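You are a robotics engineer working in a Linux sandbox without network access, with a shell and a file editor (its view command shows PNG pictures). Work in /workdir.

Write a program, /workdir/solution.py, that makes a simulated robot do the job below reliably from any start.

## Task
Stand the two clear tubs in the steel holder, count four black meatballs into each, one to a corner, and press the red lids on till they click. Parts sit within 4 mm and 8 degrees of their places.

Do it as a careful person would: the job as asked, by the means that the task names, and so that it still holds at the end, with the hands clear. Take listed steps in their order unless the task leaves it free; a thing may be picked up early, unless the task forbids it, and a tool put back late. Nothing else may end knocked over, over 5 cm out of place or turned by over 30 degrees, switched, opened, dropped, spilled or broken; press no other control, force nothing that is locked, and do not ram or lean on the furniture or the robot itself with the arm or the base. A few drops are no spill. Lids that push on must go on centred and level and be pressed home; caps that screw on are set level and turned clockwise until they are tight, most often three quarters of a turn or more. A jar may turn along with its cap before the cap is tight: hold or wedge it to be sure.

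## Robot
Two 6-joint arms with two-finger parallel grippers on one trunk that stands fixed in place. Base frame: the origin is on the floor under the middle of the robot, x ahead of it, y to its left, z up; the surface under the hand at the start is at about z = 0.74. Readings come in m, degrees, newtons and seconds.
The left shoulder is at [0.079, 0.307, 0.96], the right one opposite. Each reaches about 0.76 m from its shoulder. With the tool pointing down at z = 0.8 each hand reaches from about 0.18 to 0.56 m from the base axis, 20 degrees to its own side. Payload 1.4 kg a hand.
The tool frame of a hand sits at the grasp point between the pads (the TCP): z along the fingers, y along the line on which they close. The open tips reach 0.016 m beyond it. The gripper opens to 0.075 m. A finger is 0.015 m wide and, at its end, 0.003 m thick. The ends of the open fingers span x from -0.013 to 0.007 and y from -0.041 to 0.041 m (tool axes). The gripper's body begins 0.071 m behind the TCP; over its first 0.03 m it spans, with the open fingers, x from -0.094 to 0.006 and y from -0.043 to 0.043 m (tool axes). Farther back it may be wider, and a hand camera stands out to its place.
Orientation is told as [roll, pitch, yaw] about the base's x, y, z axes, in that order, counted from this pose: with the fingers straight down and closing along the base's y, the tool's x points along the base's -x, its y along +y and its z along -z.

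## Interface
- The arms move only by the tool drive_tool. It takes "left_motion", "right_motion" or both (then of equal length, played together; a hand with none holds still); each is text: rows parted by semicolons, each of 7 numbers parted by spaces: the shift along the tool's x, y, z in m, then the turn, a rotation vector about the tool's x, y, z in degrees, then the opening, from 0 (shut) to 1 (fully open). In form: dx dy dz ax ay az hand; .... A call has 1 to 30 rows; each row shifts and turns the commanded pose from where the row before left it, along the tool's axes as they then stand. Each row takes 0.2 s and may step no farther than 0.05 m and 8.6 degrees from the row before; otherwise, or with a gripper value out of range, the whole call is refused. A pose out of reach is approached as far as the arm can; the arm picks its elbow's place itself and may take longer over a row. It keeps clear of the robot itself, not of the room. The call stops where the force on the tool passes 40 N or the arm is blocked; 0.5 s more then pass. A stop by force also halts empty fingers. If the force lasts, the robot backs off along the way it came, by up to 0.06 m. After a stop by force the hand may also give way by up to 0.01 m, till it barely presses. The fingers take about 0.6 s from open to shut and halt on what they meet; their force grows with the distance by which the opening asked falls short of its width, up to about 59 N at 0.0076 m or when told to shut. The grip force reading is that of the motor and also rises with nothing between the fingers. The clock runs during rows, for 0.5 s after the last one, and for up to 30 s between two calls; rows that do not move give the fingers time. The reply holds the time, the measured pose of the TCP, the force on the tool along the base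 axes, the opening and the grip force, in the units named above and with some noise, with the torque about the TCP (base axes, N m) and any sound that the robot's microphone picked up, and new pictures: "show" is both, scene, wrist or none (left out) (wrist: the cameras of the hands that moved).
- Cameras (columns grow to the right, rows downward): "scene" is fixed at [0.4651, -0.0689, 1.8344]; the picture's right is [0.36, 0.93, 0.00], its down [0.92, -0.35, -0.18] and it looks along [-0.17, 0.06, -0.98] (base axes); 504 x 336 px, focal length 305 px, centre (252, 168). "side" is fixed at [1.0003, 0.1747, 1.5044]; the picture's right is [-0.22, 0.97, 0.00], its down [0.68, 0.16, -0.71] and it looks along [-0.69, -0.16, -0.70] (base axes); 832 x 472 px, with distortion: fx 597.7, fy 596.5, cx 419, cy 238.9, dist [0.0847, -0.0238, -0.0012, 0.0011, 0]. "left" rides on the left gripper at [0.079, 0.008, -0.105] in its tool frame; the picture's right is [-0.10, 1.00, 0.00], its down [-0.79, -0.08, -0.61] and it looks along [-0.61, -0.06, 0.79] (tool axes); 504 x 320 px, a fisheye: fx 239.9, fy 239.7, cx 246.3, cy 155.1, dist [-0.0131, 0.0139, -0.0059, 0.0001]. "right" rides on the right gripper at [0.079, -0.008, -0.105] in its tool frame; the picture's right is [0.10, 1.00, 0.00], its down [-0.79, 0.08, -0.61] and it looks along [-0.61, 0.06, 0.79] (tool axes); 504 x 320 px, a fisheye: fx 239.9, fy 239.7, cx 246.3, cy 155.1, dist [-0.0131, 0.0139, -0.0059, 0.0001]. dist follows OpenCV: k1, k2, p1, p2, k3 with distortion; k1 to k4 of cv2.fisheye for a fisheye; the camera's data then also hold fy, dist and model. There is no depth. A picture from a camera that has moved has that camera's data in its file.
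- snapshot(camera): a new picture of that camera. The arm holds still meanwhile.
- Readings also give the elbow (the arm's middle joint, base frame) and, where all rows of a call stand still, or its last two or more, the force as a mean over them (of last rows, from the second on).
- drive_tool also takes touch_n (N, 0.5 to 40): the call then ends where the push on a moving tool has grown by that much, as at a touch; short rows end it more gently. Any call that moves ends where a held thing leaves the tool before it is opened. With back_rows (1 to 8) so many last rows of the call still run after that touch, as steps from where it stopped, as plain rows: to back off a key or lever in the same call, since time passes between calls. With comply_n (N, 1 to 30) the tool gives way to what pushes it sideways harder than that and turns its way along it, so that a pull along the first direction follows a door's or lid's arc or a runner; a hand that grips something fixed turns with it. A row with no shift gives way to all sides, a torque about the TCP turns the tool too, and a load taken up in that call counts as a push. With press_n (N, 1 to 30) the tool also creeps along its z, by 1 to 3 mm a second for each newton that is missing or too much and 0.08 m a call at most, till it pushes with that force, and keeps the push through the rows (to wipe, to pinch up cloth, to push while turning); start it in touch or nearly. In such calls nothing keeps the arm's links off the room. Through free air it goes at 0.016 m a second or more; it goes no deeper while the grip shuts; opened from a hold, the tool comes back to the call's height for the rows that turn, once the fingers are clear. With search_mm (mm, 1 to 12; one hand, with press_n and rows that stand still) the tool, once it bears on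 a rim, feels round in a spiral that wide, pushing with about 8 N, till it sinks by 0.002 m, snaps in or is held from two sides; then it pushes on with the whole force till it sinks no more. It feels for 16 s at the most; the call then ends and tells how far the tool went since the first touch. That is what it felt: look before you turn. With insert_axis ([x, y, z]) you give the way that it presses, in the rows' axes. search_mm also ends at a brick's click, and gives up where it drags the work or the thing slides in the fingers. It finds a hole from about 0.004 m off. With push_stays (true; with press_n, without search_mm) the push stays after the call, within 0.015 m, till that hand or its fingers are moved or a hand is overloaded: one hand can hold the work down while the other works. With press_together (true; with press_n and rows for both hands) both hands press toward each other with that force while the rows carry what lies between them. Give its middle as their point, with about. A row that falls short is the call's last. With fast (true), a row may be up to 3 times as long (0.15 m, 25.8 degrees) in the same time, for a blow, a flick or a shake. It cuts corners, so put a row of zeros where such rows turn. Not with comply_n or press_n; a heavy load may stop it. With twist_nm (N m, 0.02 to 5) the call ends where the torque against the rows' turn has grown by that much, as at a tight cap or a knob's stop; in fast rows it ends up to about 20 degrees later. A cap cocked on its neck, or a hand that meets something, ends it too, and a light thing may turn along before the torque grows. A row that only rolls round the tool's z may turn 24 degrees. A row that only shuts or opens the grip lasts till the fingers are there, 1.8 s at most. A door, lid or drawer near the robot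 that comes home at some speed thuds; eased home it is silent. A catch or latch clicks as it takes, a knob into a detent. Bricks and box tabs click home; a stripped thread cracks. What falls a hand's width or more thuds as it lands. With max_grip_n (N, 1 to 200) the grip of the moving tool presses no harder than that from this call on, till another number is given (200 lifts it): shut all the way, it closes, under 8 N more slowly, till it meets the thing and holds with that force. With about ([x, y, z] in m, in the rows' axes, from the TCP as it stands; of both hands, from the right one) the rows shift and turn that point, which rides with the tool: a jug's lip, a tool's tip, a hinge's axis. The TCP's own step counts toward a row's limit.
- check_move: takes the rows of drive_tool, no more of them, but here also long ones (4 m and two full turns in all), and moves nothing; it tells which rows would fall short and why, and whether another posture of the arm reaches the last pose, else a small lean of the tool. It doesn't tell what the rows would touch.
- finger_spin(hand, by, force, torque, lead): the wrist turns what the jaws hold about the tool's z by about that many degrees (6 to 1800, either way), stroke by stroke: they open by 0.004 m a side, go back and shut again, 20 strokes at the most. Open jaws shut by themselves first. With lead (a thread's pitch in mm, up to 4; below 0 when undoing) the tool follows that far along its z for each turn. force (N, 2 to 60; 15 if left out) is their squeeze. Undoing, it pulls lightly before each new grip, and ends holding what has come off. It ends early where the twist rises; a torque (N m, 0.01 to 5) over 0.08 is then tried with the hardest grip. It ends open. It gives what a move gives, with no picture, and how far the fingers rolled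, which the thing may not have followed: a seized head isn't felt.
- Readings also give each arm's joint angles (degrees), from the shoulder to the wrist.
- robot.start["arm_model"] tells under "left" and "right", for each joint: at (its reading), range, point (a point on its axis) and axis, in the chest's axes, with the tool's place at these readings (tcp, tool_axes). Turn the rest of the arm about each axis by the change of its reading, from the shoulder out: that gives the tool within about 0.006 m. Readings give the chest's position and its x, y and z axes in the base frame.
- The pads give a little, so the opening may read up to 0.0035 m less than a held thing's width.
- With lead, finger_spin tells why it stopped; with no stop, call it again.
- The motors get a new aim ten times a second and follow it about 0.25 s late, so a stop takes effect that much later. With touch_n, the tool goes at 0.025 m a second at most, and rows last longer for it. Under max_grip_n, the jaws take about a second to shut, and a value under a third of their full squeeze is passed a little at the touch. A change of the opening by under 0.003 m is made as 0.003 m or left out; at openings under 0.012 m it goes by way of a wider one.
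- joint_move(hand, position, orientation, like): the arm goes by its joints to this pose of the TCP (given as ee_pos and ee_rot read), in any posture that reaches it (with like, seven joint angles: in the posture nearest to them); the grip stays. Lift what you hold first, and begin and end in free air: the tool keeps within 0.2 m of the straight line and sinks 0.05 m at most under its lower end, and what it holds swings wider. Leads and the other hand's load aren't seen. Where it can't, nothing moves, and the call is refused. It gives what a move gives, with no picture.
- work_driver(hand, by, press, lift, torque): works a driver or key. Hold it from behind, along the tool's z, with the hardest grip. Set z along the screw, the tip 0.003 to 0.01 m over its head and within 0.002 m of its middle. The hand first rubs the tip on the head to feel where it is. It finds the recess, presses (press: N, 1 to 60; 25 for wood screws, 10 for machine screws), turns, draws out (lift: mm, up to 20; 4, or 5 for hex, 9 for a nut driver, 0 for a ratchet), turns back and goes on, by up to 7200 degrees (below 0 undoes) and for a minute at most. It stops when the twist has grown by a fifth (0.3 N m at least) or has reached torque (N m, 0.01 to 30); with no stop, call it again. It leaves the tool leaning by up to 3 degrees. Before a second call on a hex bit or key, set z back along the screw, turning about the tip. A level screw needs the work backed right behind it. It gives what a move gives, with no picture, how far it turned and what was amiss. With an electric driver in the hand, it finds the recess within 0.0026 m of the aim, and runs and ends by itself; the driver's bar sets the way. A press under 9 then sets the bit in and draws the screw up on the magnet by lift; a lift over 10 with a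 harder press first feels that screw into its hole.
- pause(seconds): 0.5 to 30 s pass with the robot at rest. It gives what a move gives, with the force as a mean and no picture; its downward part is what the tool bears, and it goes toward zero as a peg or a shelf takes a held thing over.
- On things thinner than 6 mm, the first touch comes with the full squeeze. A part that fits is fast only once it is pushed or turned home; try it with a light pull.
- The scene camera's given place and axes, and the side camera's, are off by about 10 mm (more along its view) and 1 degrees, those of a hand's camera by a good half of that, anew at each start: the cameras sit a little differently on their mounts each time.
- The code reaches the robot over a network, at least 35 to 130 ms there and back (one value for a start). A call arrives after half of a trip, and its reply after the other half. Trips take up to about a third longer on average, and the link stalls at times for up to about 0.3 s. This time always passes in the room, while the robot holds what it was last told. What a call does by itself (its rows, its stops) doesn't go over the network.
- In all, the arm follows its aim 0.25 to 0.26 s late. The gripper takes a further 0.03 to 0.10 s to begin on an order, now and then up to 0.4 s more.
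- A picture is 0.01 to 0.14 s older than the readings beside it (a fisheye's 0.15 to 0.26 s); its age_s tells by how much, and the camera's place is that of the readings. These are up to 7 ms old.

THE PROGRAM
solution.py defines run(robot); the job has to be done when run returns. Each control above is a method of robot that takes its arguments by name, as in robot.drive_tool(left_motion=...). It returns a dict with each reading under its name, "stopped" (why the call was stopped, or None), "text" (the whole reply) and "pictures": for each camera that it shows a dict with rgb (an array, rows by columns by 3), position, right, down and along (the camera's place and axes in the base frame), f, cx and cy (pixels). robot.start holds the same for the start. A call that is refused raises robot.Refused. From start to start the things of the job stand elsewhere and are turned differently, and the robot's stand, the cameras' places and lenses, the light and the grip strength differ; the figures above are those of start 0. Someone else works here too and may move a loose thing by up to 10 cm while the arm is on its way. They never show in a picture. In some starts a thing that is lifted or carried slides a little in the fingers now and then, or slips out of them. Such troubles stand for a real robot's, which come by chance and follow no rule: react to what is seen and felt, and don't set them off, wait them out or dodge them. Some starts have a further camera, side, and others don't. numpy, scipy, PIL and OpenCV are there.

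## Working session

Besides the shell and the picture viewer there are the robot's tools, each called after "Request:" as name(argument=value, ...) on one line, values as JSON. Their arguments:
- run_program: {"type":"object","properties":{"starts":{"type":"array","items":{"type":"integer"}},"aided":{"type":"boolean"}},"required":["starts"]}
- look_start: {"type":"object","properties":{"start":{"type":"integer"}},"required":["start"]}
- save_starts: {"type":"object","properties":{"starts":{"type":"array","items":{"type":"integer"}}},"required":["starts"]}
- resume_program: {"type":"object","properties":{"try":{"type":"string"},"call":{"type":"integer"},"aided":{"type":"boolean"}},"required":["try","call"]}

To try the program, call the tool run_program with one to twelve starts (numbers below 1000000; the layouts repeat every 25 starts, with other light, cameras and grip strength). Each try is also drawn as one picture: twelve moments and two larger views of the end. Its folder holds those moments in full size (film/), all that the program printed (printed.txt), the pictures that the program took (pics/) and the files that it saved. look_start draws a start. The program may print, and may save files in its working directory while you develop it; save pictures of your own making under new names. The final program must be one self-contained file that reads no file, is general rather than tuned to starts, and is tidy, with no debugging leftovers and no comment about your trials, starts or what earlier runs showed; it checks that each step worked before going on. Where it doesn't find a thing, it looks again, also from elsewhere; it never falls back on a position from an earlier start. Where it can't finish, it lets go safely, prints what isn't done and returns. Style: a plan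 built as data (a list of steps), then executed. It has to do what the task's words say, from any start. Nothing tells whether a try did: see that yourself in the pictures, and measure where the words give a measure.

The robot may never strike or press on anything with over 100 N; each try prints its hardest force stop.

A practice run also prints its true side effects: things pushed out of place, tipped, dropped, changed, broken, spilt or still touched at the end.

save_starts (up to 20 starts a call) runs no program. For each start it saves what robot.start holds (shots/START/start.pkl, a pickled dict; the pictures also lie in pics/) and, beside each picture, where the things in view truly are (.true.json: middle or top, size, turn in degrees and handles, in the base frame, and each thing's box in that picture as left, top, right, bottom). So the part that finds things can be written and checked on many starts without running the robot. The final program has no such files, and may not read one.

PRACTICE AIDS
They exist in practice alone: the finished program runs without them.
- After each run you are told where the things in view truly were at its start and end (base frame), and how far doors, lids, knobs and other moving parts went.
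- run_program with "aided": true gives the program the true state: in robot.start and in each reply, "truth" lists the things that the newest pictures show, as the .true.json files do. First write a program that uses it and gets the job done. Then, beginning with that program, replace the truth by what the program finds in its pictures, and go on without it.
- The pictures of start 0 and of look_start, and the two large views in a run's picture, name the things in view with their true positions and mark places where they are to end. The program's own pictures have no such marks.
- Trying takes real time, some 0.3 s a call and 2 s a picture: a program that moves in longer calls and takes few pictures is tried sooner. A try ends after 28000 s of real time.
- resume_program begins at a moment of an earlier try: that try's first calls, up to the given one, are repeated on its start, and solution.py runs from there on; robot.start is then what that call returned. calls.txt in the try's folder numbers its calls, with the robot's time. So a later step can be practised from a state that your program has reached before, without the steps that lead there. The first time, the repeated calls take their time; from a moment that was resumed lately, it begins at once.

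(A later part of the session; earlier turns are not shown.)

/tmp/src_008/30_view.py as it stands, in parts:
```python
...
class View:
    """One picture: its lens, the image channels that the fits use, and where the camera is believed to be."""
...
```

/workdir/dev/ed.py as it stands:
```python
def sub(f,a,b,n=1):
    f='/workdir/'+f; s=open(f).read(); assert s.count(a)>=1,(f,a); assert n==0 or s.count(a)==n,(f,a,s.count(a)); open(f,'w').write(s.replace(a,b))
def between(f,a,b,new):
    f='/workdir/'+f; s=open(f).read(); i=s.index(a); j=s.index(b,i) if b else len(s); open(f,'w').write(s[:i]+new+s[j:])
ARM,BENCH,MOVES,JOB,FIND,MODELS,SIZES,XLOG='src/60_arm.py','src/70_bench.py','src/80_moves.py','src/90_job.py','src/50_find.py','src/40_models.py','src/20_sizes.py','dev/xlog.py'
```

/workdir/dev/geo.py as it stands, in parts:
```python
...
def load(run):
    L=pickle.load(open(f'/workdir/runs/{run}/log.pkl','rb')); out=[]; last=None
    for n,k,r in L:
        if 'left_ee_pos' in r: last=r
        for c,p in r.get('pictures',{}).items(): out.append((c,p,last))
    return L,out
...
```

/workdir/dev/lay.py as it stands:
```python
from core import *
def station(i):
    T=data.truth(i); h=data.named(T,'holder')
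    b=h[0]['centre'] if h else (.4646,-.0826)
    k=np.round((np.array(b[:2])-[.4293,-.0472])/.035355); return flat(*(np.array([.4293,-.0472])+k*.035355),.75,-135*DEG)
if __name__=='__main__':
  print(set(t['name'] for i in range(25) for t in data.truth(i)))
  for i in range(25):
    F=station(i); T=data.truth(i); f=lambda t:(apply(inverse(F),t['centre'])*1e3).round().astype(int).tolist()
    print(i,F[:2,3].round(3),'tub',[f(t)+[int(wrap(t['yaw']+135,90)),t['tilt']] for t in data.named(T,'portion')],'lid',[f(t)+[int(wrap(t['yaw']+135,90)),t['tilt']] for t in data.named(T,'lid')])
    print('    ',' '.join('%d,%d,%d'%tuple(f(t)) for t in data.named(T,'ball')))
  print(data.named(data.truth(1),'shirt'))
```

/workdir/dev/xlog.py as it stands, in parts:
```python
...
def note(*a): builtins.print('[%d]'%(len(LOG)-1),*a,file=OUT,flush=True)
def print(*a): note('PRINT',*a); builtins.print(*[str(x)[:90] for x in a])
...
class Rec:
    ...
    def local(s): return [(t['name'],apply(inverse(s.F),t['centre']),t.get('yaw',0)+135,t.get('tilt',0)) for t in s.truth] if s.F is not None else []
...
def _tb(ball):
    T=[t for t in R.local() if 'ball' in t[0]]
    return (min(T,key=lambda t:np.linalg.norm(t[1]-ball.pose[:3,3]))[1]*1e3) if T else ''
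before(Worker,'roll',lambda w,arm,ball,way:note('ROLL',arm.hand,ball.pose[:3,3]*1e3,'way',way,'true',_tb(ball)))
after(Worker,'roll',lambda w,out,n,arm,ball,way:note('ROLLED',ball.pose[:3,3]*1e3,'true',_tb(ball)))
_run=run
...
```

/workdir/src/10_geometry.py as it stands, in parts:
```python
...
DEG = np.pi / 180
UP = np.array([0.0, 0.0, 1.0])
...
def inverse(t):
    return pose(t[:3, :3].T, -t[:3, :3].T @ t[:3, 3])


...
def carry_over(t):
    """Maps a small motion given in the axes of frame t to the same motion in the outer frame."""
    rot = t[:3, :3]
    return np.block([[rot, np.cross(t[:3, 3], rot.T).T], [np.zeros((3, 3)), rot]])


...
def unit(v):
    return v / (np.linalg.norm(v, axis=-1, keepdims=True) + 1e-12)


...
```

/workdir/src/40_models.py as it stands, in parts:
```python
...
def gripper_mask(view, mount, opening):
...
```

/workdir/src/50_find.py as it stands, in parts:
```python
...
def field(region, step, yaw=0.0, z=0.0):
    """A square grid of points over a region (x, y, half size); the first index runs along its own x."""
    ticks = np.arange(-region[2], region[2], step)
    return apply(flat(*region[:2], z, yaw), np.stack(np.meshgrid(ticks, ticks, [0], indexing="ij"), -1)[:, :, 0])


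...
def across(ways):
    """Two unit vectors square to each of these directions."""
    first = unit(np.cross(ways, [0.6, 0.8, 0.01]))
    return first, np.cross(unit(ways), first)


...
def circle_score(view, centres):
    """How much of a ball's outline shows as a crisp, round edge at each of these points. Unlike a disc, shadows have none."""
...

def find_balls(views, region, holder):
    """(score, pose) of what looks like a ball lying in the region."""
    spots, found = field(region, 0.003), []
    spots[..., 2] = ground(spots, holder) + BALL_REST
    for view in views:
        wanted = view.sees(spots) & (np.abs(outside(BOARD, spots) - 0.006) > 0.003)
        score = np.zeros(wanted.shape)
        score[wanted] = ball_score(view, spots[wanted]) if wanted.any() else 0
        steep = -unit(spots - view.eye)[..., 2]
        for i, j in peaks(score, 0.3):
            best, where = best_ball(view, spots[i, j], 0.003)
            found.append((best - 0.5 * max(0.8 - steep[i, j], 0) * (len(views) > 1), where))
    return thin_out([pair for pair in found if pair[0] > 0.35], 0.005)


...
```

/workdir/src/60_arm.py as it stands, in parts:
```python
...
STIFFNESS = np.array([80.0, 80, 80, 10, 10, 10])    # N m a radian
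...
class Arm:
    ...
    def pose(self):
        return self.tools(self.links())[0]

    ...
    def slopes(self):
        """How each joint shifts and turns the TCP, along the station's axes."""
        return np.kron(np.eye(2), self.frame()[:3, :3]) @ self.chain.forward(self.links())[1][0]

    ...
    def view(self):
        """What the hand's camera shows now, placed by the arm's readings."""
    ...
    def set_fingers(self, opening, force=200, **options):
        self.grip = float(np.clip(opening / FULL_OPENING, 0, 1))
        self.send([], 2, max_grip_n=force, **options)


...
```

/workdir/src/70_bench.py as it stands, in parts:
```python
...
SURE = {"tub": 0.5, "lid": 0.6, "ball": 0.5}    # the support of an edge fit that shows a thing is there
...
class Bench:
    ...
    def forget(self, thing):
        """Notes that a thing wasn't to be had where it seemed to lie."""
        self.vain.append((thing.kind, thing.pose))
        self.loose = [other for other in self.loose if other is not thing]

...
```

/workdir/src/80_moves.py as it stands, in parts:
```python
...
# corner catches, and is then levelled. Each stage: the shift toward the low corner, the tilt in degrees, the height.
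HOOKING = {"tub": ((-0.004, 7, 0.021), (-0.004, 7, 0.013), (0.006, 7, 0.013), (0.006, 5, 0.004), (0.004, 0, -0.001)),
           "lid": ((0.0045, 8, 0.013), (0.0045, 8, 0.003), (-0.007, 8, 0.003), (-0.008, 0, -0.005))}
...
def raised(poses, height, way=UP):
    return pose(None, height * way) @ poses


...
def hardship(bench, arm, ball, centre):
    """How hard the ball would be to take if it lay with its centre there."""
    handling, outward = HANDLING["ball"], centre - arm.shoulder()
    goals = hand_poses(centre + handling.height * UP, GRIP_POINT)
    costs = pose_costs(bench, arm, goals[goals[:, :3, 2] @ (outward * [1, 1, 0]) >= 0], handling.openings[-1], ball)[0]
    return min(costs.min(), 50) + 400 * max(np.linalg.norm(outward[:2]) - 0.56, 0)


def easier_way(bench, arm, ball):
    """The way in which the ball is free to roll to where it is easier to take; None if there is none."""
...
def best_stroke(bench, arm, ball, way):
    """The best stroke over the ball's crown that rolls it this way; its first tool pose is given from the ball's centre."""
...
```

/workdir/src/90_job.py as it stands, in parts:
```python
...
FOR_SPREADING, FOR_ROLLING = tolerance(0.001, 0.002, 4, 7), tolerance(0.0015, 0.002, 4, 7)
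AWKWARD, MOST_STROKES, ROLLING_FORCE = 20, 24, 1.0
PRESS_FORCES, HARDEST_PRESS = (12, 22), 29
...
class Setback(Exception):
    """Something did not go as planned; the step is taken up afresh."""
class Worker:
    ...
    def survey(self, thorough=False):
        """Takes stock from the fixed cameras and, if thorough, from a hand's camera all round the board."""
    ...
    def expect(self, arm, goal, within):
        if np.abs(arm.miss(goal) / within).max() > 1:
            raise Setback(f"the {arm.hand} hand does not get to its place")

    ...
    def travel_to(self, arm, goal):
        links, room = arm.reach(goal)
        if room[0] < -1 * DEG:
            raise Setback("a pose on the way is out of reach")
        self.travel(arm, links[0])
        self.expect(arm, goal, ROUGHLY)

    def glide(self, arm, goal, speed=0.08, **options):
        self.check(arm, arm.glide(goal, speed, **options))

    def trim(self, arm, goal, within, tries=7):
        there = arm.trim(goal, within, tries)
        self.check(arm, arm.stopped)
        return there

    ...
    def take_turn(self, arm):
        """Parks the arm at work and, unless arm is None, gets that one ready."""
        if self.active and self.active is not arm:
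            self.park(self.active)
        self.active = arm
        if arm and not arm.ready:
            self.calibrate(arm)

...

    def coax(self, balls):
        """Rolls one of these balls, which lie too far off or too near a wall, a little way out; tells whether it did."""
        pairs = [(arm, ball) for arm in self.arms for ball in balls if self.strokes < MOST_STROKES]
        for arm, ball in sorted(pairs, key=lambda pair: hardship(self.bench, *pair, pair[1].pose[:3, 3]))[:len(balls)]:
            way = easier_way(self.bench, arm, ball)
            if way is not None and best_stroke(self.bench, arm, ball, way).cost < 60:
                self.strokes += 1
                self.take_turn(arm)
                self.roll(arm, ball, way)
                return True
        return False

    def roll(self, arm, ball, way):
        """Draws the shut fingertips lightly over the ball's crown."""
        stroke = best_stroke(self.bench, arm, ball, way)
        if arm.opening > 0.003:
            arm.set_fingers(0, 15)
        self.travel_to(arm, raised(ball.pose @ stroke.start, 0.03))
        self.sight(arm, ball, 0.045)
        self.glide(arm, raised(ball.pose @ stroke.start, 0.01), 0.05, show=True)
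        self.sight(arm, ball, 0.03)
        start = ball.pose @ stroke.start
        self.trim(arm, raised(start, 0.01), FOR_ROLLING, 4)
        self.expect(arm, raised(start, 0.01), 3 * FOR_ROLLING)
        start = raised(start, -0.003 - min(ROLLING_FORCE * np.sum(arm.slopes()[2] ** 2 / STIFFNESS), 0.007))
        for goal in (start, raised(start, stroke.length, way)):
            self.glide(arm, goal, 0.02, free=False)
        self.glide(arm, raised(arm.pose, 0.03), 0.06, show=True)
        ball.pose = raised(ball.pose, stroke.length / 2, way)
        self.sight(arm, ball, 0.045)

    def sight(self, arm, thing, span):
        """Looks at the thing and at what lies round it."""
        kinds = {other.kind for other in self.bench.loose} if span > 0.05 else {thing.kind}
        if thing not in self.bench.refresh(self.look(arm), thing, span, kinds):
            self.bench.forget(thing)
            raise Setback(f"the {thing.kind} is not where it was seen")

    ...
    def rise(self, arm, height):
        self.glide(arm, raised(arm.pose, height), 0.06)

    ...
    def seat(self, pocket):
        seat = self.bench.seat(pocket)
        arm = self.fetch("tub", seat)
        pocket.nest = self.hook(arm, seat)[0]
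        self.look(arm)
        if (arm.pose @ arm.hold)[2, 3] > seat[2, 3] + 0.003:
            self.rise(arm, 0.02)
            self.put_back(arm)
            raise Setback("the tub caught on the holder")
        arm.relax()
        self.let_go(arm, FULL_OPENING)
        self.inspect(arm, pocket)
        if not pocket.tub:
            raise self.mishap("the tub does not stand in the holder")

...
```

View /tmp/show.png

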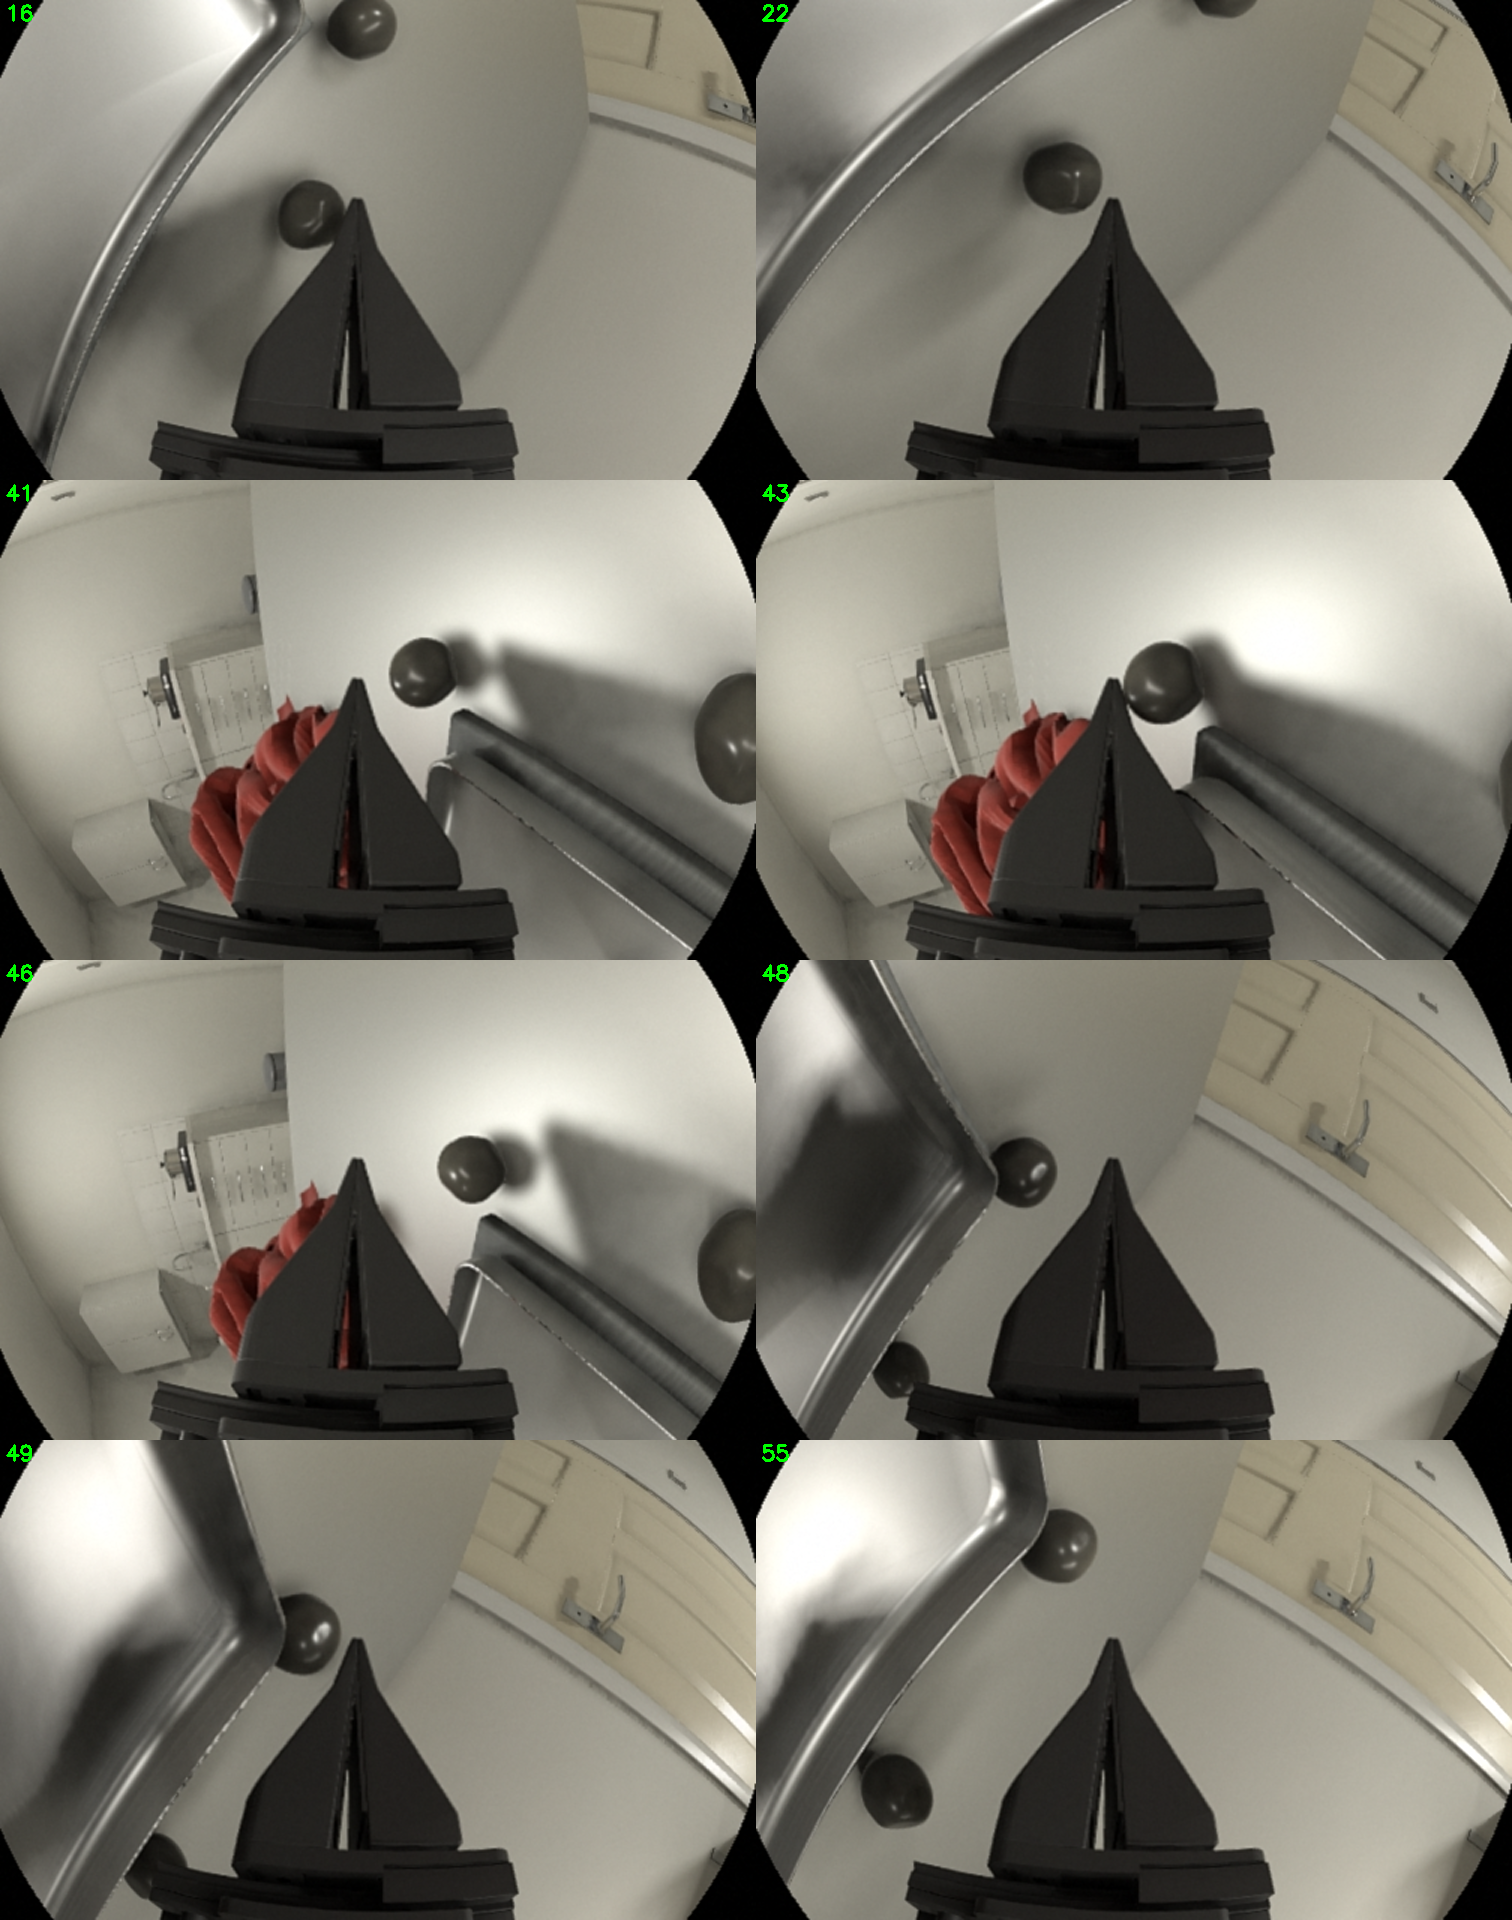

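```bash
cd /workdir/dev; cat rd.py; cat > t_far.py <<'E'
from core import *
import glob
np.set_printoptions(precision=1,suppress=True,linewidth=220)
for d in sorted(glob.glob('/workdir/runs/'+sys.argv[1])):
    LOG,LOOKS=pickle.load(open(d+'/log.pkl','rb')); print(d)
    for K in LOOKS:
        if K['opening']>.003: continue
        v=View(LOG[K['call']][2]['pictures'][K['hand']]); v.pose=K['pose']; v.free=gripper_mask(v,K['mount'],K['opening'])
        T=[t[1] for t in K['truth'] if 'ball' in t[0]]
        if not T: continue
        t=min(T,key=lambda t:np.linalg.norm(t-K['tool'][:3,3])); ray=unit(t-v.eye); a,b=across(ray)
        g=np.stack(np.meshgrid(np.arange(-.012,.0121,.001),np.arange(-.012,.0121,.001),np.arange(-.02,.0201,.002)),-1).reshape(-1,3)
        P=t+g@np.array([a,b,ray]); s=circle_score(v,P); w=np.exp((s-s.max())/.03); p=w@P/w.sum(); e=(p-t)*1e3
        print(K['call'],K['placed'],'elev %.0f range %.0f score %.2f'%(np.arcsin(-ray[2])/DEG,np.linalg.norm(t-v.eye)*1e3,s.max()),'seen-true',e,'along %.1f'%(e@ray),'across',e-(e@ray)*ray,'ray',ray, 'doubt',np.sqrt(np.diag((carry_over(inverse(pose(None,t)))@K['doubt']@carry_over(inverse(pose(None,t))).T))[:3])*1e3)
E
OMP_NUM_THREADS=1 python t_far.py '018*'
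```

```text
from core import *
from lay import station
def rd(run):
    import glob
    d=glob.glob('/workdir/runs/'+run)[0]; LOG,LOOKS=pickle.load(open(d+'/log.pkl','rb')); return LOG,LOOKS,int(d.split('start')[-1])
def view_of(LOG,K):
    v=View(LOG[K['call']][2]['pictures'][K['hand']]); v.pose,v.doubt,v.placed=K['pose'],K['doubt'],K['placed']; v.free=gripper_mask(v,K['mount'],K['opening']); return v
def bench_of(K,i):
    B=Bench(station(i%25)); B.holder=K['holder']; B.loose=[Thing(*t) for t in K['things']]; return B
/workdir/runs/018_start411
15 True elev 54 range 169 score 1.00 seen-true [0.1 0.5 8.8] along -6.8 across [-0.6  4.5  3.3] ray [-0.1  0.6 -0.8] doubt [1.6 0.8 2.4]
16 True elev 51 range 151 score 1.00 seen-true [0.1 2.1 5.8] along -3.1 across [-0.2  4.1  3.3] ray [-0.1  0.6 -0.8] doubt [2.8 1.  2.6]
20 True elev 54 range 165 score 1.00 seen-true [1.2 1.7 5.1] along -3.3 across [0.8 3.6 2.5] ray [-0.1  0.6 -0.8] doubt [3.  1.  2.9]
21 True elev 46 range 153 score 0.99 seen-true [-1.5  0.1  6.4] along -4.3 across [-2.   3.1  3.3] ray [-0.1  0.7 -0.7] doubt [3.1 1.2 2.2]
22 True elev 39 range 137 score 0.99 seen-true [ 0.  -0.2  5.9] along -3.9 across [-0.5  2.7  3.5] ray [-0.1  0.8 -0.6] doubt [2.9 1.4 2. ]
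27 True elev 43 range 155 score 1.00 seen-true [1.5 1.4 3.4] along -1.7 across [1.1 2.5 2.3] ray [-0.2  0.7 -0.7] doubt [3.  1.4 2.4]
28 True elev 40 range 149 score 0.99 seen-true [-0.6 -0.2  5.3] along -3.4 across [-1.3  2.3  3.1] ray [-0.2  0.7 -0.6] doubt [3.  1.3 1.9]
29 True elev 33 range 135 score 0.99 seen-true [ 0.2 -1.6  5.3] along -4.3 across [-0.8  1.8  3. ] ray [-0.2  0.8 -0.5] doubt [2.9 1.5 1.7]
32 True elev 39 range 150 score 0.99 seen-true [0.5 1.6 3.2] along -1.0 across [0.2 2.3 2.6] ray [-0.3  0.7 -0.6] doubt [3.  1.5 2.1]
33 True elev 59 range 166 score 0.99 seen-true [-0.3  1.8  5. ] along -3.4 across [-0.2  3.5  2.1] ray [ 0.   0.5 -0.9] doubt [2.  0.6 1.7]
34 True elev 55 range 149 score 0.99 seen-true [0.9 2.7 2.1] along -0.2 across [0.9 2.8 1.9] ray [ 0.   0.6 -0.8] doubt [2.4 0.7 1.9]
38 True elev 58 range 168 score 1.00 seen-true [1.3 1.2 4.1] along -2.9 across [1.  2.8 1.6] ray [-0.1  0.5 -0.8] doubt [1.7 0.6 1.9]
41 True elev 41 range 154 score 0.98 seen-true [-3.7  0.5 13.3] along -6.5 across [-8.  -1.8  9. ] ray [-0.7 -0.4 -0.7] doubt [1.5 1.  1.3]
43 False elev 39 range 129 score 0.91 seen-true [-3.9 -0.9 14. ] along -5.9 across [-7.9 -3.2 10.3] ray [-0.7 -0.4 -0.6] doubt [1.8 1.5 1.4]
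43 False elev 39 range 129 score 0.91 seen-true [-3.9 -0.9 14. ] along -5.9 across [-7.9 -3.2 10.3] ray [-0.7 -0.4 -0.6] doubt [1.8 1.5 1.4]
46 True elev 46 range 158 score 0.99 seen-true [-4.9  0.1 11.6] along -5.4 across [-8.1 -1.9  7.7] ray [-0.6 -0.4 -0.7] doubt [1.3 1.1 1.4]
48 True elev 28 range 152 score 0.90 seen-true [-1.  -0.9  9.7] along -5.2 across [-2.   3.5  7.2] ray [-0.2  0.9 -0.5] doubt [0.6 1.6 1.1]
49 True elev 25 range 129 score 0.73 seen-true [1.6 0.8 8.4] along -3.4 across [0.6 3.7 6.9] ray [-0.3  0.9 -0.4] doubt [0.7 1.5 0.9]
55 False elev 31 range 136 score 0.74 seen-true [-0.9  1.7  9.1] along -3.1 across [-2.3  3.9  7.5] ray [-0.5  0.7 -0.5] doubt [1.4 1.3 1.4]
55 False elev 31 range 136 score 0.74 seen-true [-0.9  1.7  9.1] along -3.1 across [-2.3  3.9  7.5] ray [-0.5  0.7 -0.5] doubt [1.4 1.3 1.4]
/workdir/runs/018_start423
15 True elev 43 range 182 score 0.97 seen-true [-1.   4.5 -1.3] along 4.2 across [-0.6  1.4  1.6] ray [-0.1  0.7 -0.7] doubt [1.  1.7 1.9]
17 True elev 36 range 160 score 0.70 seen-true [-1.4 -1.2  2.3] along -2.2 across [-1.5  0.6  1. ] ray [-0.1  0.8 -0.6] doubt [1.  2.  1.5]
17 True elev 36 range 160 score 0.70 seen-true [-1.4 -1.2  2.3] along -2.2 across [-1.5  0.6  1. ] ray [-0.1  0.8 -0.6] doubt [1.  2.  1.5]
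23 True elev 42 range 171 score 1.00 seen-true [-1.6  5.2 -2. ] along 5.3 across [-0.9  1.2  1.5] ray [-0.1  0.7 -0.7] doubt [1.9 1.8 1.8]
24 True elev 38 range 167 score 0.93 seen-true [-2.4  9.  -3. ] along 9.1 across [-1.1  1.9  2.6] ray [-0.2  0.8 -0.6] doubt [1.5 1.7 1.5]
25 True elev 32 range 154 score 0.69 seen-true [ 0.1 -0.2  1.7] along -1.1 across [-0.   0.7  1.2] ray [-0.2  0.8 -0.5] doubt [1.3 1.7 1.2]
28 True elev 38 range 166 score 0.96 seen-true [-0.8  2.5  0.8] along 1.5 across [-0.5  1.3  1.8] ray [-0.2  0.8 -0.6] doubt [2.2 1.7 1.7]
30 True elev 61 range 188 score 1.00 seen-true [-0.9 -0.1 -0.3] along 0.7 across [-0.6 -0.   0.3] ray [-0.5 -0.2 -0.9] doubt [0.8 0.5 1.3]
31 True elev 57 range 167 score 0.98 seen-true [-2.7 -1.6 -5.6] along 6.4 across [ 0.5 -0.4 -0.2] ray [-0.5 -0.2 -0.8] doubt [0.8 0.6 1.5]
35 True elev 60 range 191 score 0.97 seen-true [0.1 0.3 1.4] along -1.4 across [-0.5  0.1  0.3] ray [-0.5 -0.2 -0.9] doubt [0.6 0.5 1.5]
37 True elev 48 range 181 score 0.99 seen-true [-0.1  0.1  2.7] along -2.0 across [-0.   1.4  1.3] ray [ 0.   0.7 -0.7] doubt [1.4 0.9 1.2]
38 True elev 43 range 164 score 0.93 seen-true [-0.1  2.7  1. ] along 1.3 across [-0.2  1.8  1.8] ray [ 0.   0.7 -0.7] doubt [1.2 0.8 0.9]
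41 True elev 48 range 183 score 0.99 seen-true [ 0.8 -2.3  5.5] along -5.7 across [0.5 1.4 1.2] ray [-0.   0.7 -0.7] doubt [1.2 0.9 1.3]
43 True elev 35 range 167 score 0.93 seen-true [ 0.5 -0.2  1.8] along -1.4 across [-0.1  0.8  1. ] ray [-0.4  0.7 -0.6] doubt [0.3 0.8 0.9]
44 True elev 27 range 157 score 0.97 seen-true [-0.1  1.7  0.9] along 0.9 across [0.4 1.  1.3] ray [-0.5  0.7 -0.5] doubt [0.3 0.5 0.7]
51 True elev 29 range 181 score 0.88 seen-true [ 0.6 -5.6  3.7] along -6.3 across [-2.1 -0.8  0.6] ray [-0.4  0.8 -0.5] doubt [0.3 0.7 0.7]
52 True elev 48 range 179 score 0.99 seen-true [ 0.4 -3.7  5.9] along -6.9 across [-0.5  0.8  0.8] ray [-0.1  0.7 -0.7] doubt [0.4 0.5 1. ]
53 True elev 43 range 163 score 1.00 seen-true [ 0.5 -3.6  4.4] along -5.7 across [-0.3  0.5  0.6] ray [-0.1  0.7 -0.7] doubt [0.3 0.4 0.8]
56 True elev 46 range 185 score 1.00 seen-true [ 0.2 -1.5  2.9] along -3.1 across [-0.1  0.6  0.6] ray [-0.1  0.7 -0.7] doubt [0.4 0.5 0.9]
57 True elev 43 range 175 score 0.99 seen-true [-1.7 -2.4  5.1] along -4.8 across [-2.8  0.9  1.9] ray [-0.2  0.7 -0.7] doubt [0.3 0.5 0.8]
58 True elev 37 range 157 score 0.98 seen-true [-1.6 -3.6  4. ] along -4.8 across [-2.7  0.1  1.1] ray [-0.2  0.8 -0.6] doubt [0.3 0.6 0.8]
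62 True elev 41 range 172 score 1.00 seen-true [ 0.1 -2.3  3.8] along -4.3 across [-0.4  0.9  1. ] ray [-0.1  0.7 -0.7] doubt [0.3 0.6 0.6]
64 True elev 58 range 185 score 0.99 seen-true [-4.8 -0.3 -5.1] along 6.4 across [-2.1  1.8  0.3] ray [-0.4 -0.3 -0.8] doubt [0.2 0.6 0.8]
65 True elev 56 range 172 score 0.79 seen-true [-3.7 -0.4 -2.9] along 4.2 across [-1.8  1.   0.5] ray [-0.4 -0.3 -0.8] doubt [0.2 0.6 0.8]
72 True elev 63 range 186 score 0.99 seen-true [-1.2  1.3  4.1] along -3.5 across [-2.5  0.6  1. ] ray [-0.4 -0.2 -0.9] doubt [0.2 0.5 0.8]
81 True elev 48 range 179 score 0.99 seen-true [1.9 0.7 6. ] along -5.5 across [-1.5  2.   1.9] ray [-0.6  0.2 -0.7] doubt [0.4 0.4 0.7]
82 True elev 43 range 161 score 1.00 seen-true [0.5 3.3 4.1] along -2.4 across [-1.2  3.8  2.5] ray [-0.7  0.2 -0.7] doubt [0.4 0.3 0.5]
86 True elev 44 range 176 score 0.91 seen-true [ 1.2 -1.9  4.6] along -4.6 across [-1.8 -0.3  1.4] ray [-0.6  0.3 -0.7] doubt [0.2 0.3 0.5]
87 True elev 48 range 177 score 0.93 seen-true [ 2.1 -0.7  6.7] along -6.4 across [-1.9  0.9  1.9] ray [-0.6  0.3 -0.7] doubt [0.3 0.3 0.6]
88 True elev 43 range 161 score 0.99 seen-true [-0.3 -0.1  3. ] along -1.9 across [-1.6  0.4  1.7] ray [-0.7  0.3 -0.7] doubt [0.3 0.3 0.4]
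95 True elev 46 range 174 score 0.93 seen-true [ 1.5 -1.8  4.5] along -4.8 across [-1.4 -0.3  1.1] ray [-0.6  0.3 -0.7] doubt [0.2 0.3 0.4]
98 True elev 48 range 180 score 0.99 seen-true [-0.3 -5.5  6.8] along -8.5 across [-2.  -0.1  0.5] ray [-0.2  0.6 -0.7] doubt [0.2 0.3 0.5]
99 True elev 45 range 167 score 0.98 seen-true [-0.2 -5.9  6.9] along -8.8 across [-2.   0.   0.6] ray [-0.2  0.7 -0.7] doubt [0.2 0.3 0.5]
103 True elev 45 range 188 score 1.00 seen-true [ 0.  -5.   5.7] along -7.5 across [-1.4  0.   0.4] ray [-0.2  0.7 -0.7] doubt [0.2 0.3 0.6]
```

```bash
cd /workdir/dev; cat > /tmp/e1.py <<'E'
from ed import *
sub(FIND,'''def find_balls(views''','''def apparent_ball(view, centre):
    """The score and seeming centre of a ball with this true one, as seen from a stretched arm that may hang low."""
    shifts = (field((0, 0, 0.0097), 0.0012)[:, :, None] + np.outer(np.arange(-0.01, 0.022, 0.0012), UP)).reshape(-1, 3)
    scores = circle_score(view, centre + shifts)
    shares = np.exp((scores - scores.max()) / 0.06 - 0.5 * np.sum((shifts / [0.0025, 0.0025, 0.008]) ** 2, axis=1))
    return scores[shares.argmax()], centre + shares @ shifts / shares.sum()


def find_balls(views''')
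between(JOB,'    def coax(','    def sight(','''    def coax(self, balls):
        """Rolls one of these balls, which lie too far off or too near a wall, a little way out; tells whether it did."""
        pairs = [(arm, ball) for arm in self.arms for ball in balls if self.strokes < MOST_STROKES]
        pairs.sort(key=lambda pair: hardship(self.bench, *pair, pair[1].pose[:3, 3]) + 15 * (pair[0] is not self.active))
        for arm, ball in pairs[:len(balls) + 1]:
            way = easier_way(self.bench, arm, ball)
            if way is not None and best_stroke(self.bench, arm, ball, way).cost < 50:
                self.strokes += 1
                self.take_turn(arm)
                self.roll(arm, ball, way)
                self.survey()
                return True
        return False

    def roll(self, arm, ball, way):
        """Draws the shut fingertips lightly over the ball's crown. Little else is in view there, so the ball places the hand."""
        stroke = best_stroke(self.bench, arm, ball, way)
        start = ball.pose @ stroke.start
        if arm.opening > 0.003:
            arm.set_fingers(0, 15)
        self.travel_to(arm, raised(start, 0.035))
        score, seen = apparent_ball(arm.view(), ball.pose[:3, 3])
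        if score < SURE["ball"]:
            self.bench.forget(ball)
            raise Setback("the ball is not where it was seen")
        arm.local = pose(None, ball.pose[:3, 3] - seen)
        self.glide(arm, raised(start, 0.008), 0.05)
        self.trim(arm, raised(start, 0.008), FOR_ROLLING, 4)
        self.expect(arm, raised(start, 0.008), 3 * FOR_ROLLING)
        start = raised(start, -0.003 - min(ROLLING_FORCE * np.sum(arm.slopes()[2] ** 2 / STIFFNESS), 0.006))
        for goal in (start, raised(start, stroke.length, way)):
            self.glide(arm, goal, 0.02, free=False)
        self.rise(arm, 0.04)

''')
sub(XLOG,"note('ROLLED',ball.pose[:3,3]*1e3,'true',_tb(ball))","note('ROLLED',arm.local[:3,3]*1e3)")
E
PYTHONPATH=. python /tmp/e1.py; sed -i 's/        print(K\[.call.\],K.*/        sc,q=apparent_ball(v,t); print(K["call"],"%.2f"%sc,(q-t)*1e3,"  free",e)/' t_far.py; OMP_NUM_THREADS=1 python t_far.py '018*'
```

```text
/workdir/runs/018_start411
15 1.00 [0.  0.9 8. ]   free [0.1 0.5 8.8]
16 0.99 [0.2 1.  7. ]   free [0.1 2.1 5.8]
20 1.00 [1.2 1.2 5.7]   free [1.2 1.7 5.1]
21 0.99 [-1.4  0.2  6.2]   free [-1.5  0.1  6.4]
22 0.99 [-0.1  0.2  5.5]   free [ 0.  -0.2  5.9]
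27 0.99 [1.5 0.9 3.7]   free [1.5 1.4 3.4]
28 1.00 [-0.6  0.1  5. ]   free [-0.6 -0.2  5.3]
29 0.99 [-0.2 -0.1  4.2]   free [ 0.2 -1.6  5.3]
32 0.98 [0.8 0.8 3.7]   free [0.5 1.6 3.2]
33 0.99 [-0.3  1.2  5.8]   free [-0.3  1.8  5. ]
34 0.99 [0.8 1.2 4.2]   free [0.9 2.7 2.1]
38 1.00 [1.2 0.9 4.4]   free [1.3 1.2 4.1]
41 0.97 [-2.1  1.1 14.1]   free [-3.7  0.5 13.3]
43 0.90 [-2.   0.1 14.7]   free [-3.9 -0.9 14. ]
43 0.90 [-2.   0.1 14.7]   free [-3.9 -0.9 14. ]
46 0.98 [-2.7  1.1 13.3]   free [-4.9  0.1 11.6]
48 0.84 [-0.9 -0.1  8.8]   free [-1.  -0.9  9.7]
49 0.71 [1.3 0.7 8.3]   free [1.6 0.8 8.4]
55 0.75 [-0.2  0.5  9.4]   free [-0.9  1.7  9.1]
55 0.75 [-0.2  0.5  9.4]   free [-0.9  1.7  9.1]
/workdir/runs/018_start423
15 0.95 [-0.5  0.7  1.9]   free [-1.   4.5 -1.3]
17 0.69 [-1.3 -0.1  1.8]   free [-1.4 -1.2  2.3]
17 0.69 [-1.3 -0.1  1.8]   free [-1.4 -1.2  2.3]
23 0.99 [-0.7  0.8  1.8]   free [-1.6  5.2 -2. ]
24 0.83 [-1.1  1.   2.1]   free [-2.4  9.  -3. ]
25 0.67 [0.  0.2 1.5]   free [ 0.1 -0.2  1.7]
28 0.96 [-0.3  0.5  2.3]   free [-0.8  2.5  0.8]
30 1.00 [-0.3  0.   0.6]   free [-0.9 -0.1 -0.3]
31 0.98 [-0.3 -0.7 -1.1]   free [-2.7 -1.6 -5.6]
35 0.97 [-0.1  0.1  0.9]   free [0.1 0.3 1.4]
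37 0.99 [-0.1  0.2  2.6]   free [-0.1  0.1  2.7]
38 0.89 [-0.3  0.6  2.7]   free [-0.1  2.7  1. ]
41 0.97 [ 0.6 -0.   2.9]   free [ 0.8 -2.3  5.5]
43 0.93 [0.3 0.1 1.6]   free [ 0.5 -0.2  1.8]
44 0.96 [0.5 0.5 1.5]   free [-0.1  1.7  0.9]
51 0.86 [-1.5 -1.2  1. ]   free [ 0.6 -5.6  3.7]
52 1.00 [-0.3 -0.5  2.4]   free [ 0.4 -3.7  5.9]
53 0.99 [-0.2 -0.6  1.6]   free [ 0.5 -3.6  4.4]
56 1.00 [ 0.  -0.1  1.3]   free [ 0.2 -1.5  2.9]
57 0.99 [-2.1 -0.8  3.5]   free [-1.7 -2.4  5.1]
58 0.99 [-2.2 -1.2  2.3]   free [-1.6 -3.6  4. ]
62 1.00 [-0.2 -0.2  2. ]   free [ 0.1 -2.3  3.8]
64 0.94 [-2.1  1.5  1. ]   free [-4.8 -0.3 -5.1]
65 0.79 [-1.5  1.   1.4]   free [-3.7 -0.4 -2.9]
72 0.99 [-1.3  1.   3.4]   free [-1.2  1.3  4.1]
81 0.99 [0.4 1.2 4.2]   free [1.9 0.7 6. ]
82 0.99 [0.5 2.9 4.2]   free [0.5 3.3 4.1]
86 0.90 [-0.4 -0.8  2.5]   free [ 1.2 -1.9  4.6]
87 0.91 [0.2 0.3 4.1]   free [ 2.1 -0.7  6.7]
88 0.99 [-0.2 -0.1  3.1]   free [-0.3 -0.1  3. ]
95 0.93 [-0.2 -0.8  2.3]   free [ 1.5 -1.8  4.5]
98 0.99 [-1.2 -1.3  2.3]   free [-0.3 -5.5  6.8]
99 0.99 [-1.3 -1.3  2.1]   free [-0.2 -5.9  6.9]
103 1.00 [-1.1 -0.9  1.4]   free [ 0.  -5.   5.7]
```

```bash
cd /workdir; grep -h -A1 "hooked" runs/01[2-7]*/notes.txt | grep -v "^--" | paste - - | awk '{print}' | sed -e 's/local \[[^]]*\]//' | cut -c1-190 | grep "held err"
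```

```text
[24] hooked [-0.5 -0.3  1.1]	[24] look r 0.82/186  held err [-1.4  0.   0.3] yaw 0.0 tilt 0.4/0 in [-0.7  1.1 28.9]
[43] hooked [-4.9  3.1  5.7]	[43] look r 0.75/171  held err [-3.7 -0.5 -3.3] yaw -2.4 tilt 1.3/2 in [ 0.9  0.4 32.5]
[61] hooked [0.4 1.1 7.7]	[61] look r 0.77/175  held err [ 1.3 -1.2  7. ] yaw -0.2 tilt 0.5/0 in [-5.2  1.1 31. ]
[79] hooked [2.2 1.4 1.7]	[79] look r 0.78/176  held err [1.7 0.7 0.7] yaw -0.2 tilt 0.7/0 in [-3.3  1.1 31. ]
[26] hooked [-2.9 -0.6  0.7]	[26] look r 0.80/167  held err [-1.5  0.6 -0.8] yaw 0.1 tilt 0.7/1 in [-2.2  0.2 31.1]
[44] hooked [-4.6  0.1  7.3]	[44] look r 0.70/143  held err [0.9 0.  0.9] yaw -0.4 tilt 0.9/8 in [-1.  -0.5 29.7]
[61] hooked [0.2 2.3 1.5]	[61] look r 0.73/140  held err [0.2 0.4 0.7] yaw -0.1 tilt 0.8/1 in [-0.6 -0.6 29.6]
[27] hooked [-3.8  2.9 10.1]	[27] look r 0.73/183  held err [-1.   0.3 -0.2] yaw 1.1 tilt 0.7/1 in [10.5  0.2 27.5]
[50] hooked [-1.9 -1.4  1.2]	[50] look r 0.76/183  held err [-0.9 -0.2 -0.1] yaw 1.6 tilt 0.3/1 in [10.9  0.4 30.1]
[67] hooked [ 1.1 -0.2  1.3]	[67] look r 0.77/188  held err [ 1.7  0.3 -1. ] yaw 0.0 tilt 0.1/2 in [-2.   0.8 30.5]
[26] hooked [-1.3 -1.2  0.1]	[26] look r 0.76/175  held err [-0.2 -1.1 -1.2] yaw 0.2 tilt 0.1/0 in [-1.9  0.2 31.4]
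[43] hooked [-1.1  2.   0.7]	[43] look r 0.72/154  held err [ 0.2  1.2 -1. ] yaw 0.0 tilt 0.3/0 in [-1.2 -0.1 31. ]
[27] hooked [-0.  -1.1  0.8]	[27] look r 0.83/175  held err [-1.3  0.1  0.7] yaw -0.1 tilt 0.3/0 in [-1.5  0.9 31.6]
[51] hooked [1.1 0.3 0.8]	[51] look r 0.75/140  held err [-0.3 -0.8  0. ] yaw -0.2 tilt 0.2/1 in [-3.4  0.9 31.2]
[27] hooked [ 0.6 -1.8  1.1]	[27] look r 0.81/170  held err [-0.6 -0.  -1.9] yaw 0.4 tilt 0.3/2 in [-3.   1.2 30.1]
[51] hooked [0.4 1.1 1.8]	[51] look r 0.74/153  held err [ 0.2 -1.1 -0.5] yaw 0.9 tilt 1.1/1 in [ 1.   0.8 32.1]
[26] hooked [ 1 -1] [ 1.4 -0.7  0.2]	[26] look r 0.76/168  held err [-0.8 -0.9 -1.1] yaw 0.2 tilt 1.1/1 in [-3.5  0.1 32. ]
[47] hooked [-1  1] [-2.2 -1.9  1.3]	[47] look r 0.76/137  held err [-2.3  1.3  2.5] yaw -0.5 tilt 1.5/0 in [13.1  0.  25. ]
[66] hooked [-1  1] [-0.7  1.4  1. ]	[66] look r 0.73/163  held err [ 0.2 -0.7  0.6] yaw -0.0 tilt 0.9/0 in [ 7.4  0.5 29.7]
[26] hooked [1 1] [ 2.   0.7 -0.1]	[26] look r 0.73/162  held err [-0.4 -0.1  0.2] yaw -0.1 tilt 0.9/2 in [ 1.5  1.1 32.7]
[46] hooked [-1 -1] [-0.8 -2.1  1.3]	[46] look r 0.74/145  held err [ 0.4 -0.4  0.1] yaw 0.4 tilt 1.9/1 in [-0.7  0.7 33.1]
[29] hooked [1 1] [1.1 0.2 0.5]	[29] look r 0.81/165  held err [-0.2  0.1 -0.1] yaw 0.2 tilt 0.6/2 in [-4.7  1.1 32.3]
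[47] hooked [1 1] [1.  0.6 0.8]	[47] look r 0.73/144  held err [-0.1 -0.6  0.5] yaw -0.1 tilt 0.7/2 in [-1.3  1.  31.3]
[24] hooked [1 1] [-0.1  2.3  0.5]	[24] look r 0.83/152  held err [-1.6  0.1 -1. ] yaw 0.0 tilt 1.3/2 in [-3.5 -0.9 31.6]
[42] hooked [-1  1] [-1.5  0.6  2.4]	[42] look r 0.80/174  held err [1.1 0.7 0.8] yaw -0.1 tilt 0.9/2 in [-5.8  1.2 33. ]
[24] hooked [-1  1] [-2.3 -0.5 -0. ]	[24] look r 0.75/168  held err [-0.8 -0.7 -0.9] yaw -0.5 tilt 0.9/1 in [-0.7  0.5 33.1]
[41] hooked [1 1] [1.9 1.  0.7]	[41] look r 0.72/142  held err [ 0.7 -0.8  0.3] yaw 0.3 tilt 0.4/1 in [-0.5  0.8 31.3]
[25] hooked [ 1 -1] [ 2.4 -2.2  0.2]	[25] look r 0.75/177  held err [-0.6 -0.1 -1. ] yaw 0.1 tilt 1.1/1 in [-0.7  0.7 31.3]
[42] hooked [-1 -1] [-1.1 -1.2  0.4]	[42] look r 0.80/201  held err [ 1.3 -0.4 -1.1] yaw -0.2 tilt 1.5/1 in [ 1.2  0.7 30.3]
[25] hooked [-1 -1] [-1.2 -0.2  1.7]	[25] look r 0.77/173  held err [0.2 0.2 0.1] yaw -0.1 tilt 1.5/1 in [-1.8  0.9 30.7]
[42] hooked [ 1 -1] [ 0.5 -0.7  1.6]	[42] look r 0.70/145  held err [-0.6  0.5  0. ] yaw -0.2 tilt 1.0/2 in [-0.  -0.3 32. ]
[26] hooked [1 1] [ 0.7 -0.1 -0.2]	[26] look r 0.82/155  held err [-0.4 -0.4 -0.5] yaw -0.1 tilt 0.9/2 in [-4.8  0.9 30.8]
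[45] hooked [1 1] [0.9 0.3 3.2]	[45] look r 0.73/144  held err [ 0.6 -0.7  3.6] yaw -0.1 tilt 0.7/0 in [-3.4  1.3 32. ]
[65] hooked [ 1 -1] [ 2.4 -0.3  2.2]	[65] look r 0.83/180  held err [ 1.5 -0.9  0.2] yaw -0.5 tilt 1.0/2 in [-2.9 -0.8 32.4]
[26] hooked [1 1] [0.4 0.9 0.2]	[26] look r 0.77/147  held err [-0.9  0.6 -0.4] yaw 0.1 tilt 1.1/1 in [-5.6 -0.  32.3]
[44] hooked [-1  1] [-1.2  1.6  1.2]	[44] look r 0.80/177  held err [ 1.  -0.  -0.2] yaw -0.2 tilt 1.1/2 in [-4.7 -0.1 31.1]
[25] hooked [1 1] [1.7 1.7 0.1]	[25] look r 0.76/162  held err [ 0.9 -0.5  0.5] yaw -0.0 tilt 1.2/1 in [-0.7  0.8 32.4]
[44] hooked [-1  1] [-0.9  0.3  1.4]	[44] look r 0.76/175  held err [1.7 0.1 0.4] yaw -0.1 tilt 1.2/1 in [-0.9  0.7 28.8]
[30] hooked [ 1 -1] [0.4 1.4 4.1]	[30] look l 0.79/205  held err [-0.6  2.2 -0.8] yaw 0.4 tilt 1.5/1 in [10.   0.2 27.6]
[51] hooked [1 1] [0.5 1.8 1.2]	[51] look l 0.78/198  held err [-1.6  1.3 -0.3] yaw 0.8 tilt 0.2/1 in [10.5  0.  29. ]
[77] hooked [ 1 -1] [ 3.2 -0.2 -0.6]	[77] look r 0.73/194  held err [ 1.1 -0.1 -1.2] yaw 0.1 tilt 1.3/1 in [-2.5  0.5 32. ]
[25] hooked [ 1 -1] [0.6 1.8 4.1]	[25] look r 0.78/180  held err [-1.6  0.5  2.9] yaw 0.1 tilt 1.9/1 in [-1.  -0.7 31.6]
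[43] hooked [ 1 -1] [2.3 0.1 1.1]	[43] look r 0.76/182  held err [-0.6  0.8 -0.2] yaw -0.2 tilt 1.2/1 in [-0.8  1.1 32.2]
[63] hooked [-1 -1] [ 0.2 -1.8  2.9]	[63] look r 0.78/173  held err [ 1.  -0.3  1.3] yaw -0.3 tilt 1.3/0 in [ 6.9 -0.6 29.4]
```

```bash
cd /workdir/dev; cat > /tmp/e1.py <<'E'
from ed import *
sub(JOB,"seat[2, 3] + 0.003:","seat[2, 3] + 0.005:")
sub(MOVES,"(0.004, 0, -0.001))","(0.0035, 0, -0.003))")
sub(JOB,"AWKWARD, MOST_STROKES, ROLLING_FORCE = 20, 24, 1.0","AWKWARD, MOST_STROKES, ROLLING_FORCE = 16, 24, 1.0")
E
PYTHONPATH=. python /tmp/e1.py; cd ..; dev/mk dev/xlog.py; cat dev/smoke.py; OMP_NUM_THREADS=1 timeout 500 python dev/smoke.py '008*' 60 2>&1 | tail -5
```

```text
# replays the nearest logged reply: only to shake out Python errors
import sys,pickle,glob,runpy,os,numpy as np
from scipy.spatial.transform import Rotation as Ro
LOG=pickle.load(open(glob.glob('/workdir/runs/'+sys.argv[1])[0]+'/log.pkl','rb'))[0]; N=int(sys.argv[2])
D=np.diag([-1.,1,-1])
def T(r,h): return np.array(r[h+'_ee_pos']),Ro.from_euler('xyz',r[h+'_ee_rot'],degrees=True).as_matrix()@D
class Done(BaseException): pass
class Robot:
    class Refused(Exception): pass
    start=LOG[0][2]; n=0
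    def __init__(s): s.c={h:T(s.start,h) for h in('left','right')}; s.L={h:[(T(r,h),r) for n,k,r in LOG[:185] if h+'_motion' in k] for h in s.c}; s.w={'left':.075,'right':.075}
    def joint_move(s,hand,position,orientation,like):
        s.c[hand]=np.array(position),Ro.from_euler('xyz',orientation,degrees=True).as_matrix()@D; return s.start
    def snapshot(s,camera): return [r for n,k,r in LOG if n=='snapshot' and k['camera']==camera][0]
    def drive_tool(s,**k):
        s.n+=1
        if s.n>N: raise Done
        h='left' if 'left_motion' in k else 'right'; p,R=s.c[h]
        for row in k[h+'_motion'].split(';'):
            v=np.array(row.split(),float); assert np.isfinite(v).all() and np.linalg.norm(v[:3])<=.05 and np.linalg.norm(v[3:6])<=8.6; p=p+R@v[:3]; R=R@Ro.from_rotvec(v[3:6],degrees=True).as_matrix()
        s.c[h]=p,R
        C=[x for x in s.L[h] if 'show' not in k or h in x[1]['pictures']] or [((p,R),s.start)]
        t,r=min(C,key=lambda x:np.linalg.norm(x[0][0]-p)+.03*np.linalg.norm(x[0][1]-R)+abs(x[1][h+'_gripper_width']-v[6]*.075)*(1 if v[6] else 0)+(0.03*(x[1][h+'_grasp_force']<3) if not v[6] else 0))
        if 'max_grip_n' in k: s.w[h]={12:.0655,5:.0275,30:.021}.get(k['max_grip_n'],v[6]*.075)
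        return dict(r,stopped=None,heard='click' if 'press_n' in k else None,**{h+'_gripper_width':s.w[h]})
os.makedirs('/tmp/smoke',exist_ok=True); os.chdir('/tmp/smoke')
sys.path.insert(0,'/workdir'); import solution as G
def bring(w,arm,goal,within): w.travel_to(arm,goal()); w.look(arm); arm.trim(goal(),within,1)
G.Worker.bring=bring; G.Worker.expect=lambda *a:None; G.PLAN=[s._replace(attempts=1) for s in G.PLAN]; _st=G.Worker.state
def state(w,step):
    if step.action in('fill','close'):
        p=w.bench.pockets[step.pocket]; p.tub=p.tub or G.Thing('tub',w.bench.seat(p),2.); return (False,True) if step.pocket==0 and step.corner in(None,G.CORNERS[0]) else (True,True)
    return _st(w,step)
G.Worker.state=state
try: G.run(Robot())
except Done: print('cut')
stand tub 1 in the holder: the tub caught on the holder
stand tub 2 in the holder: the tub caught on the holder
cut
```

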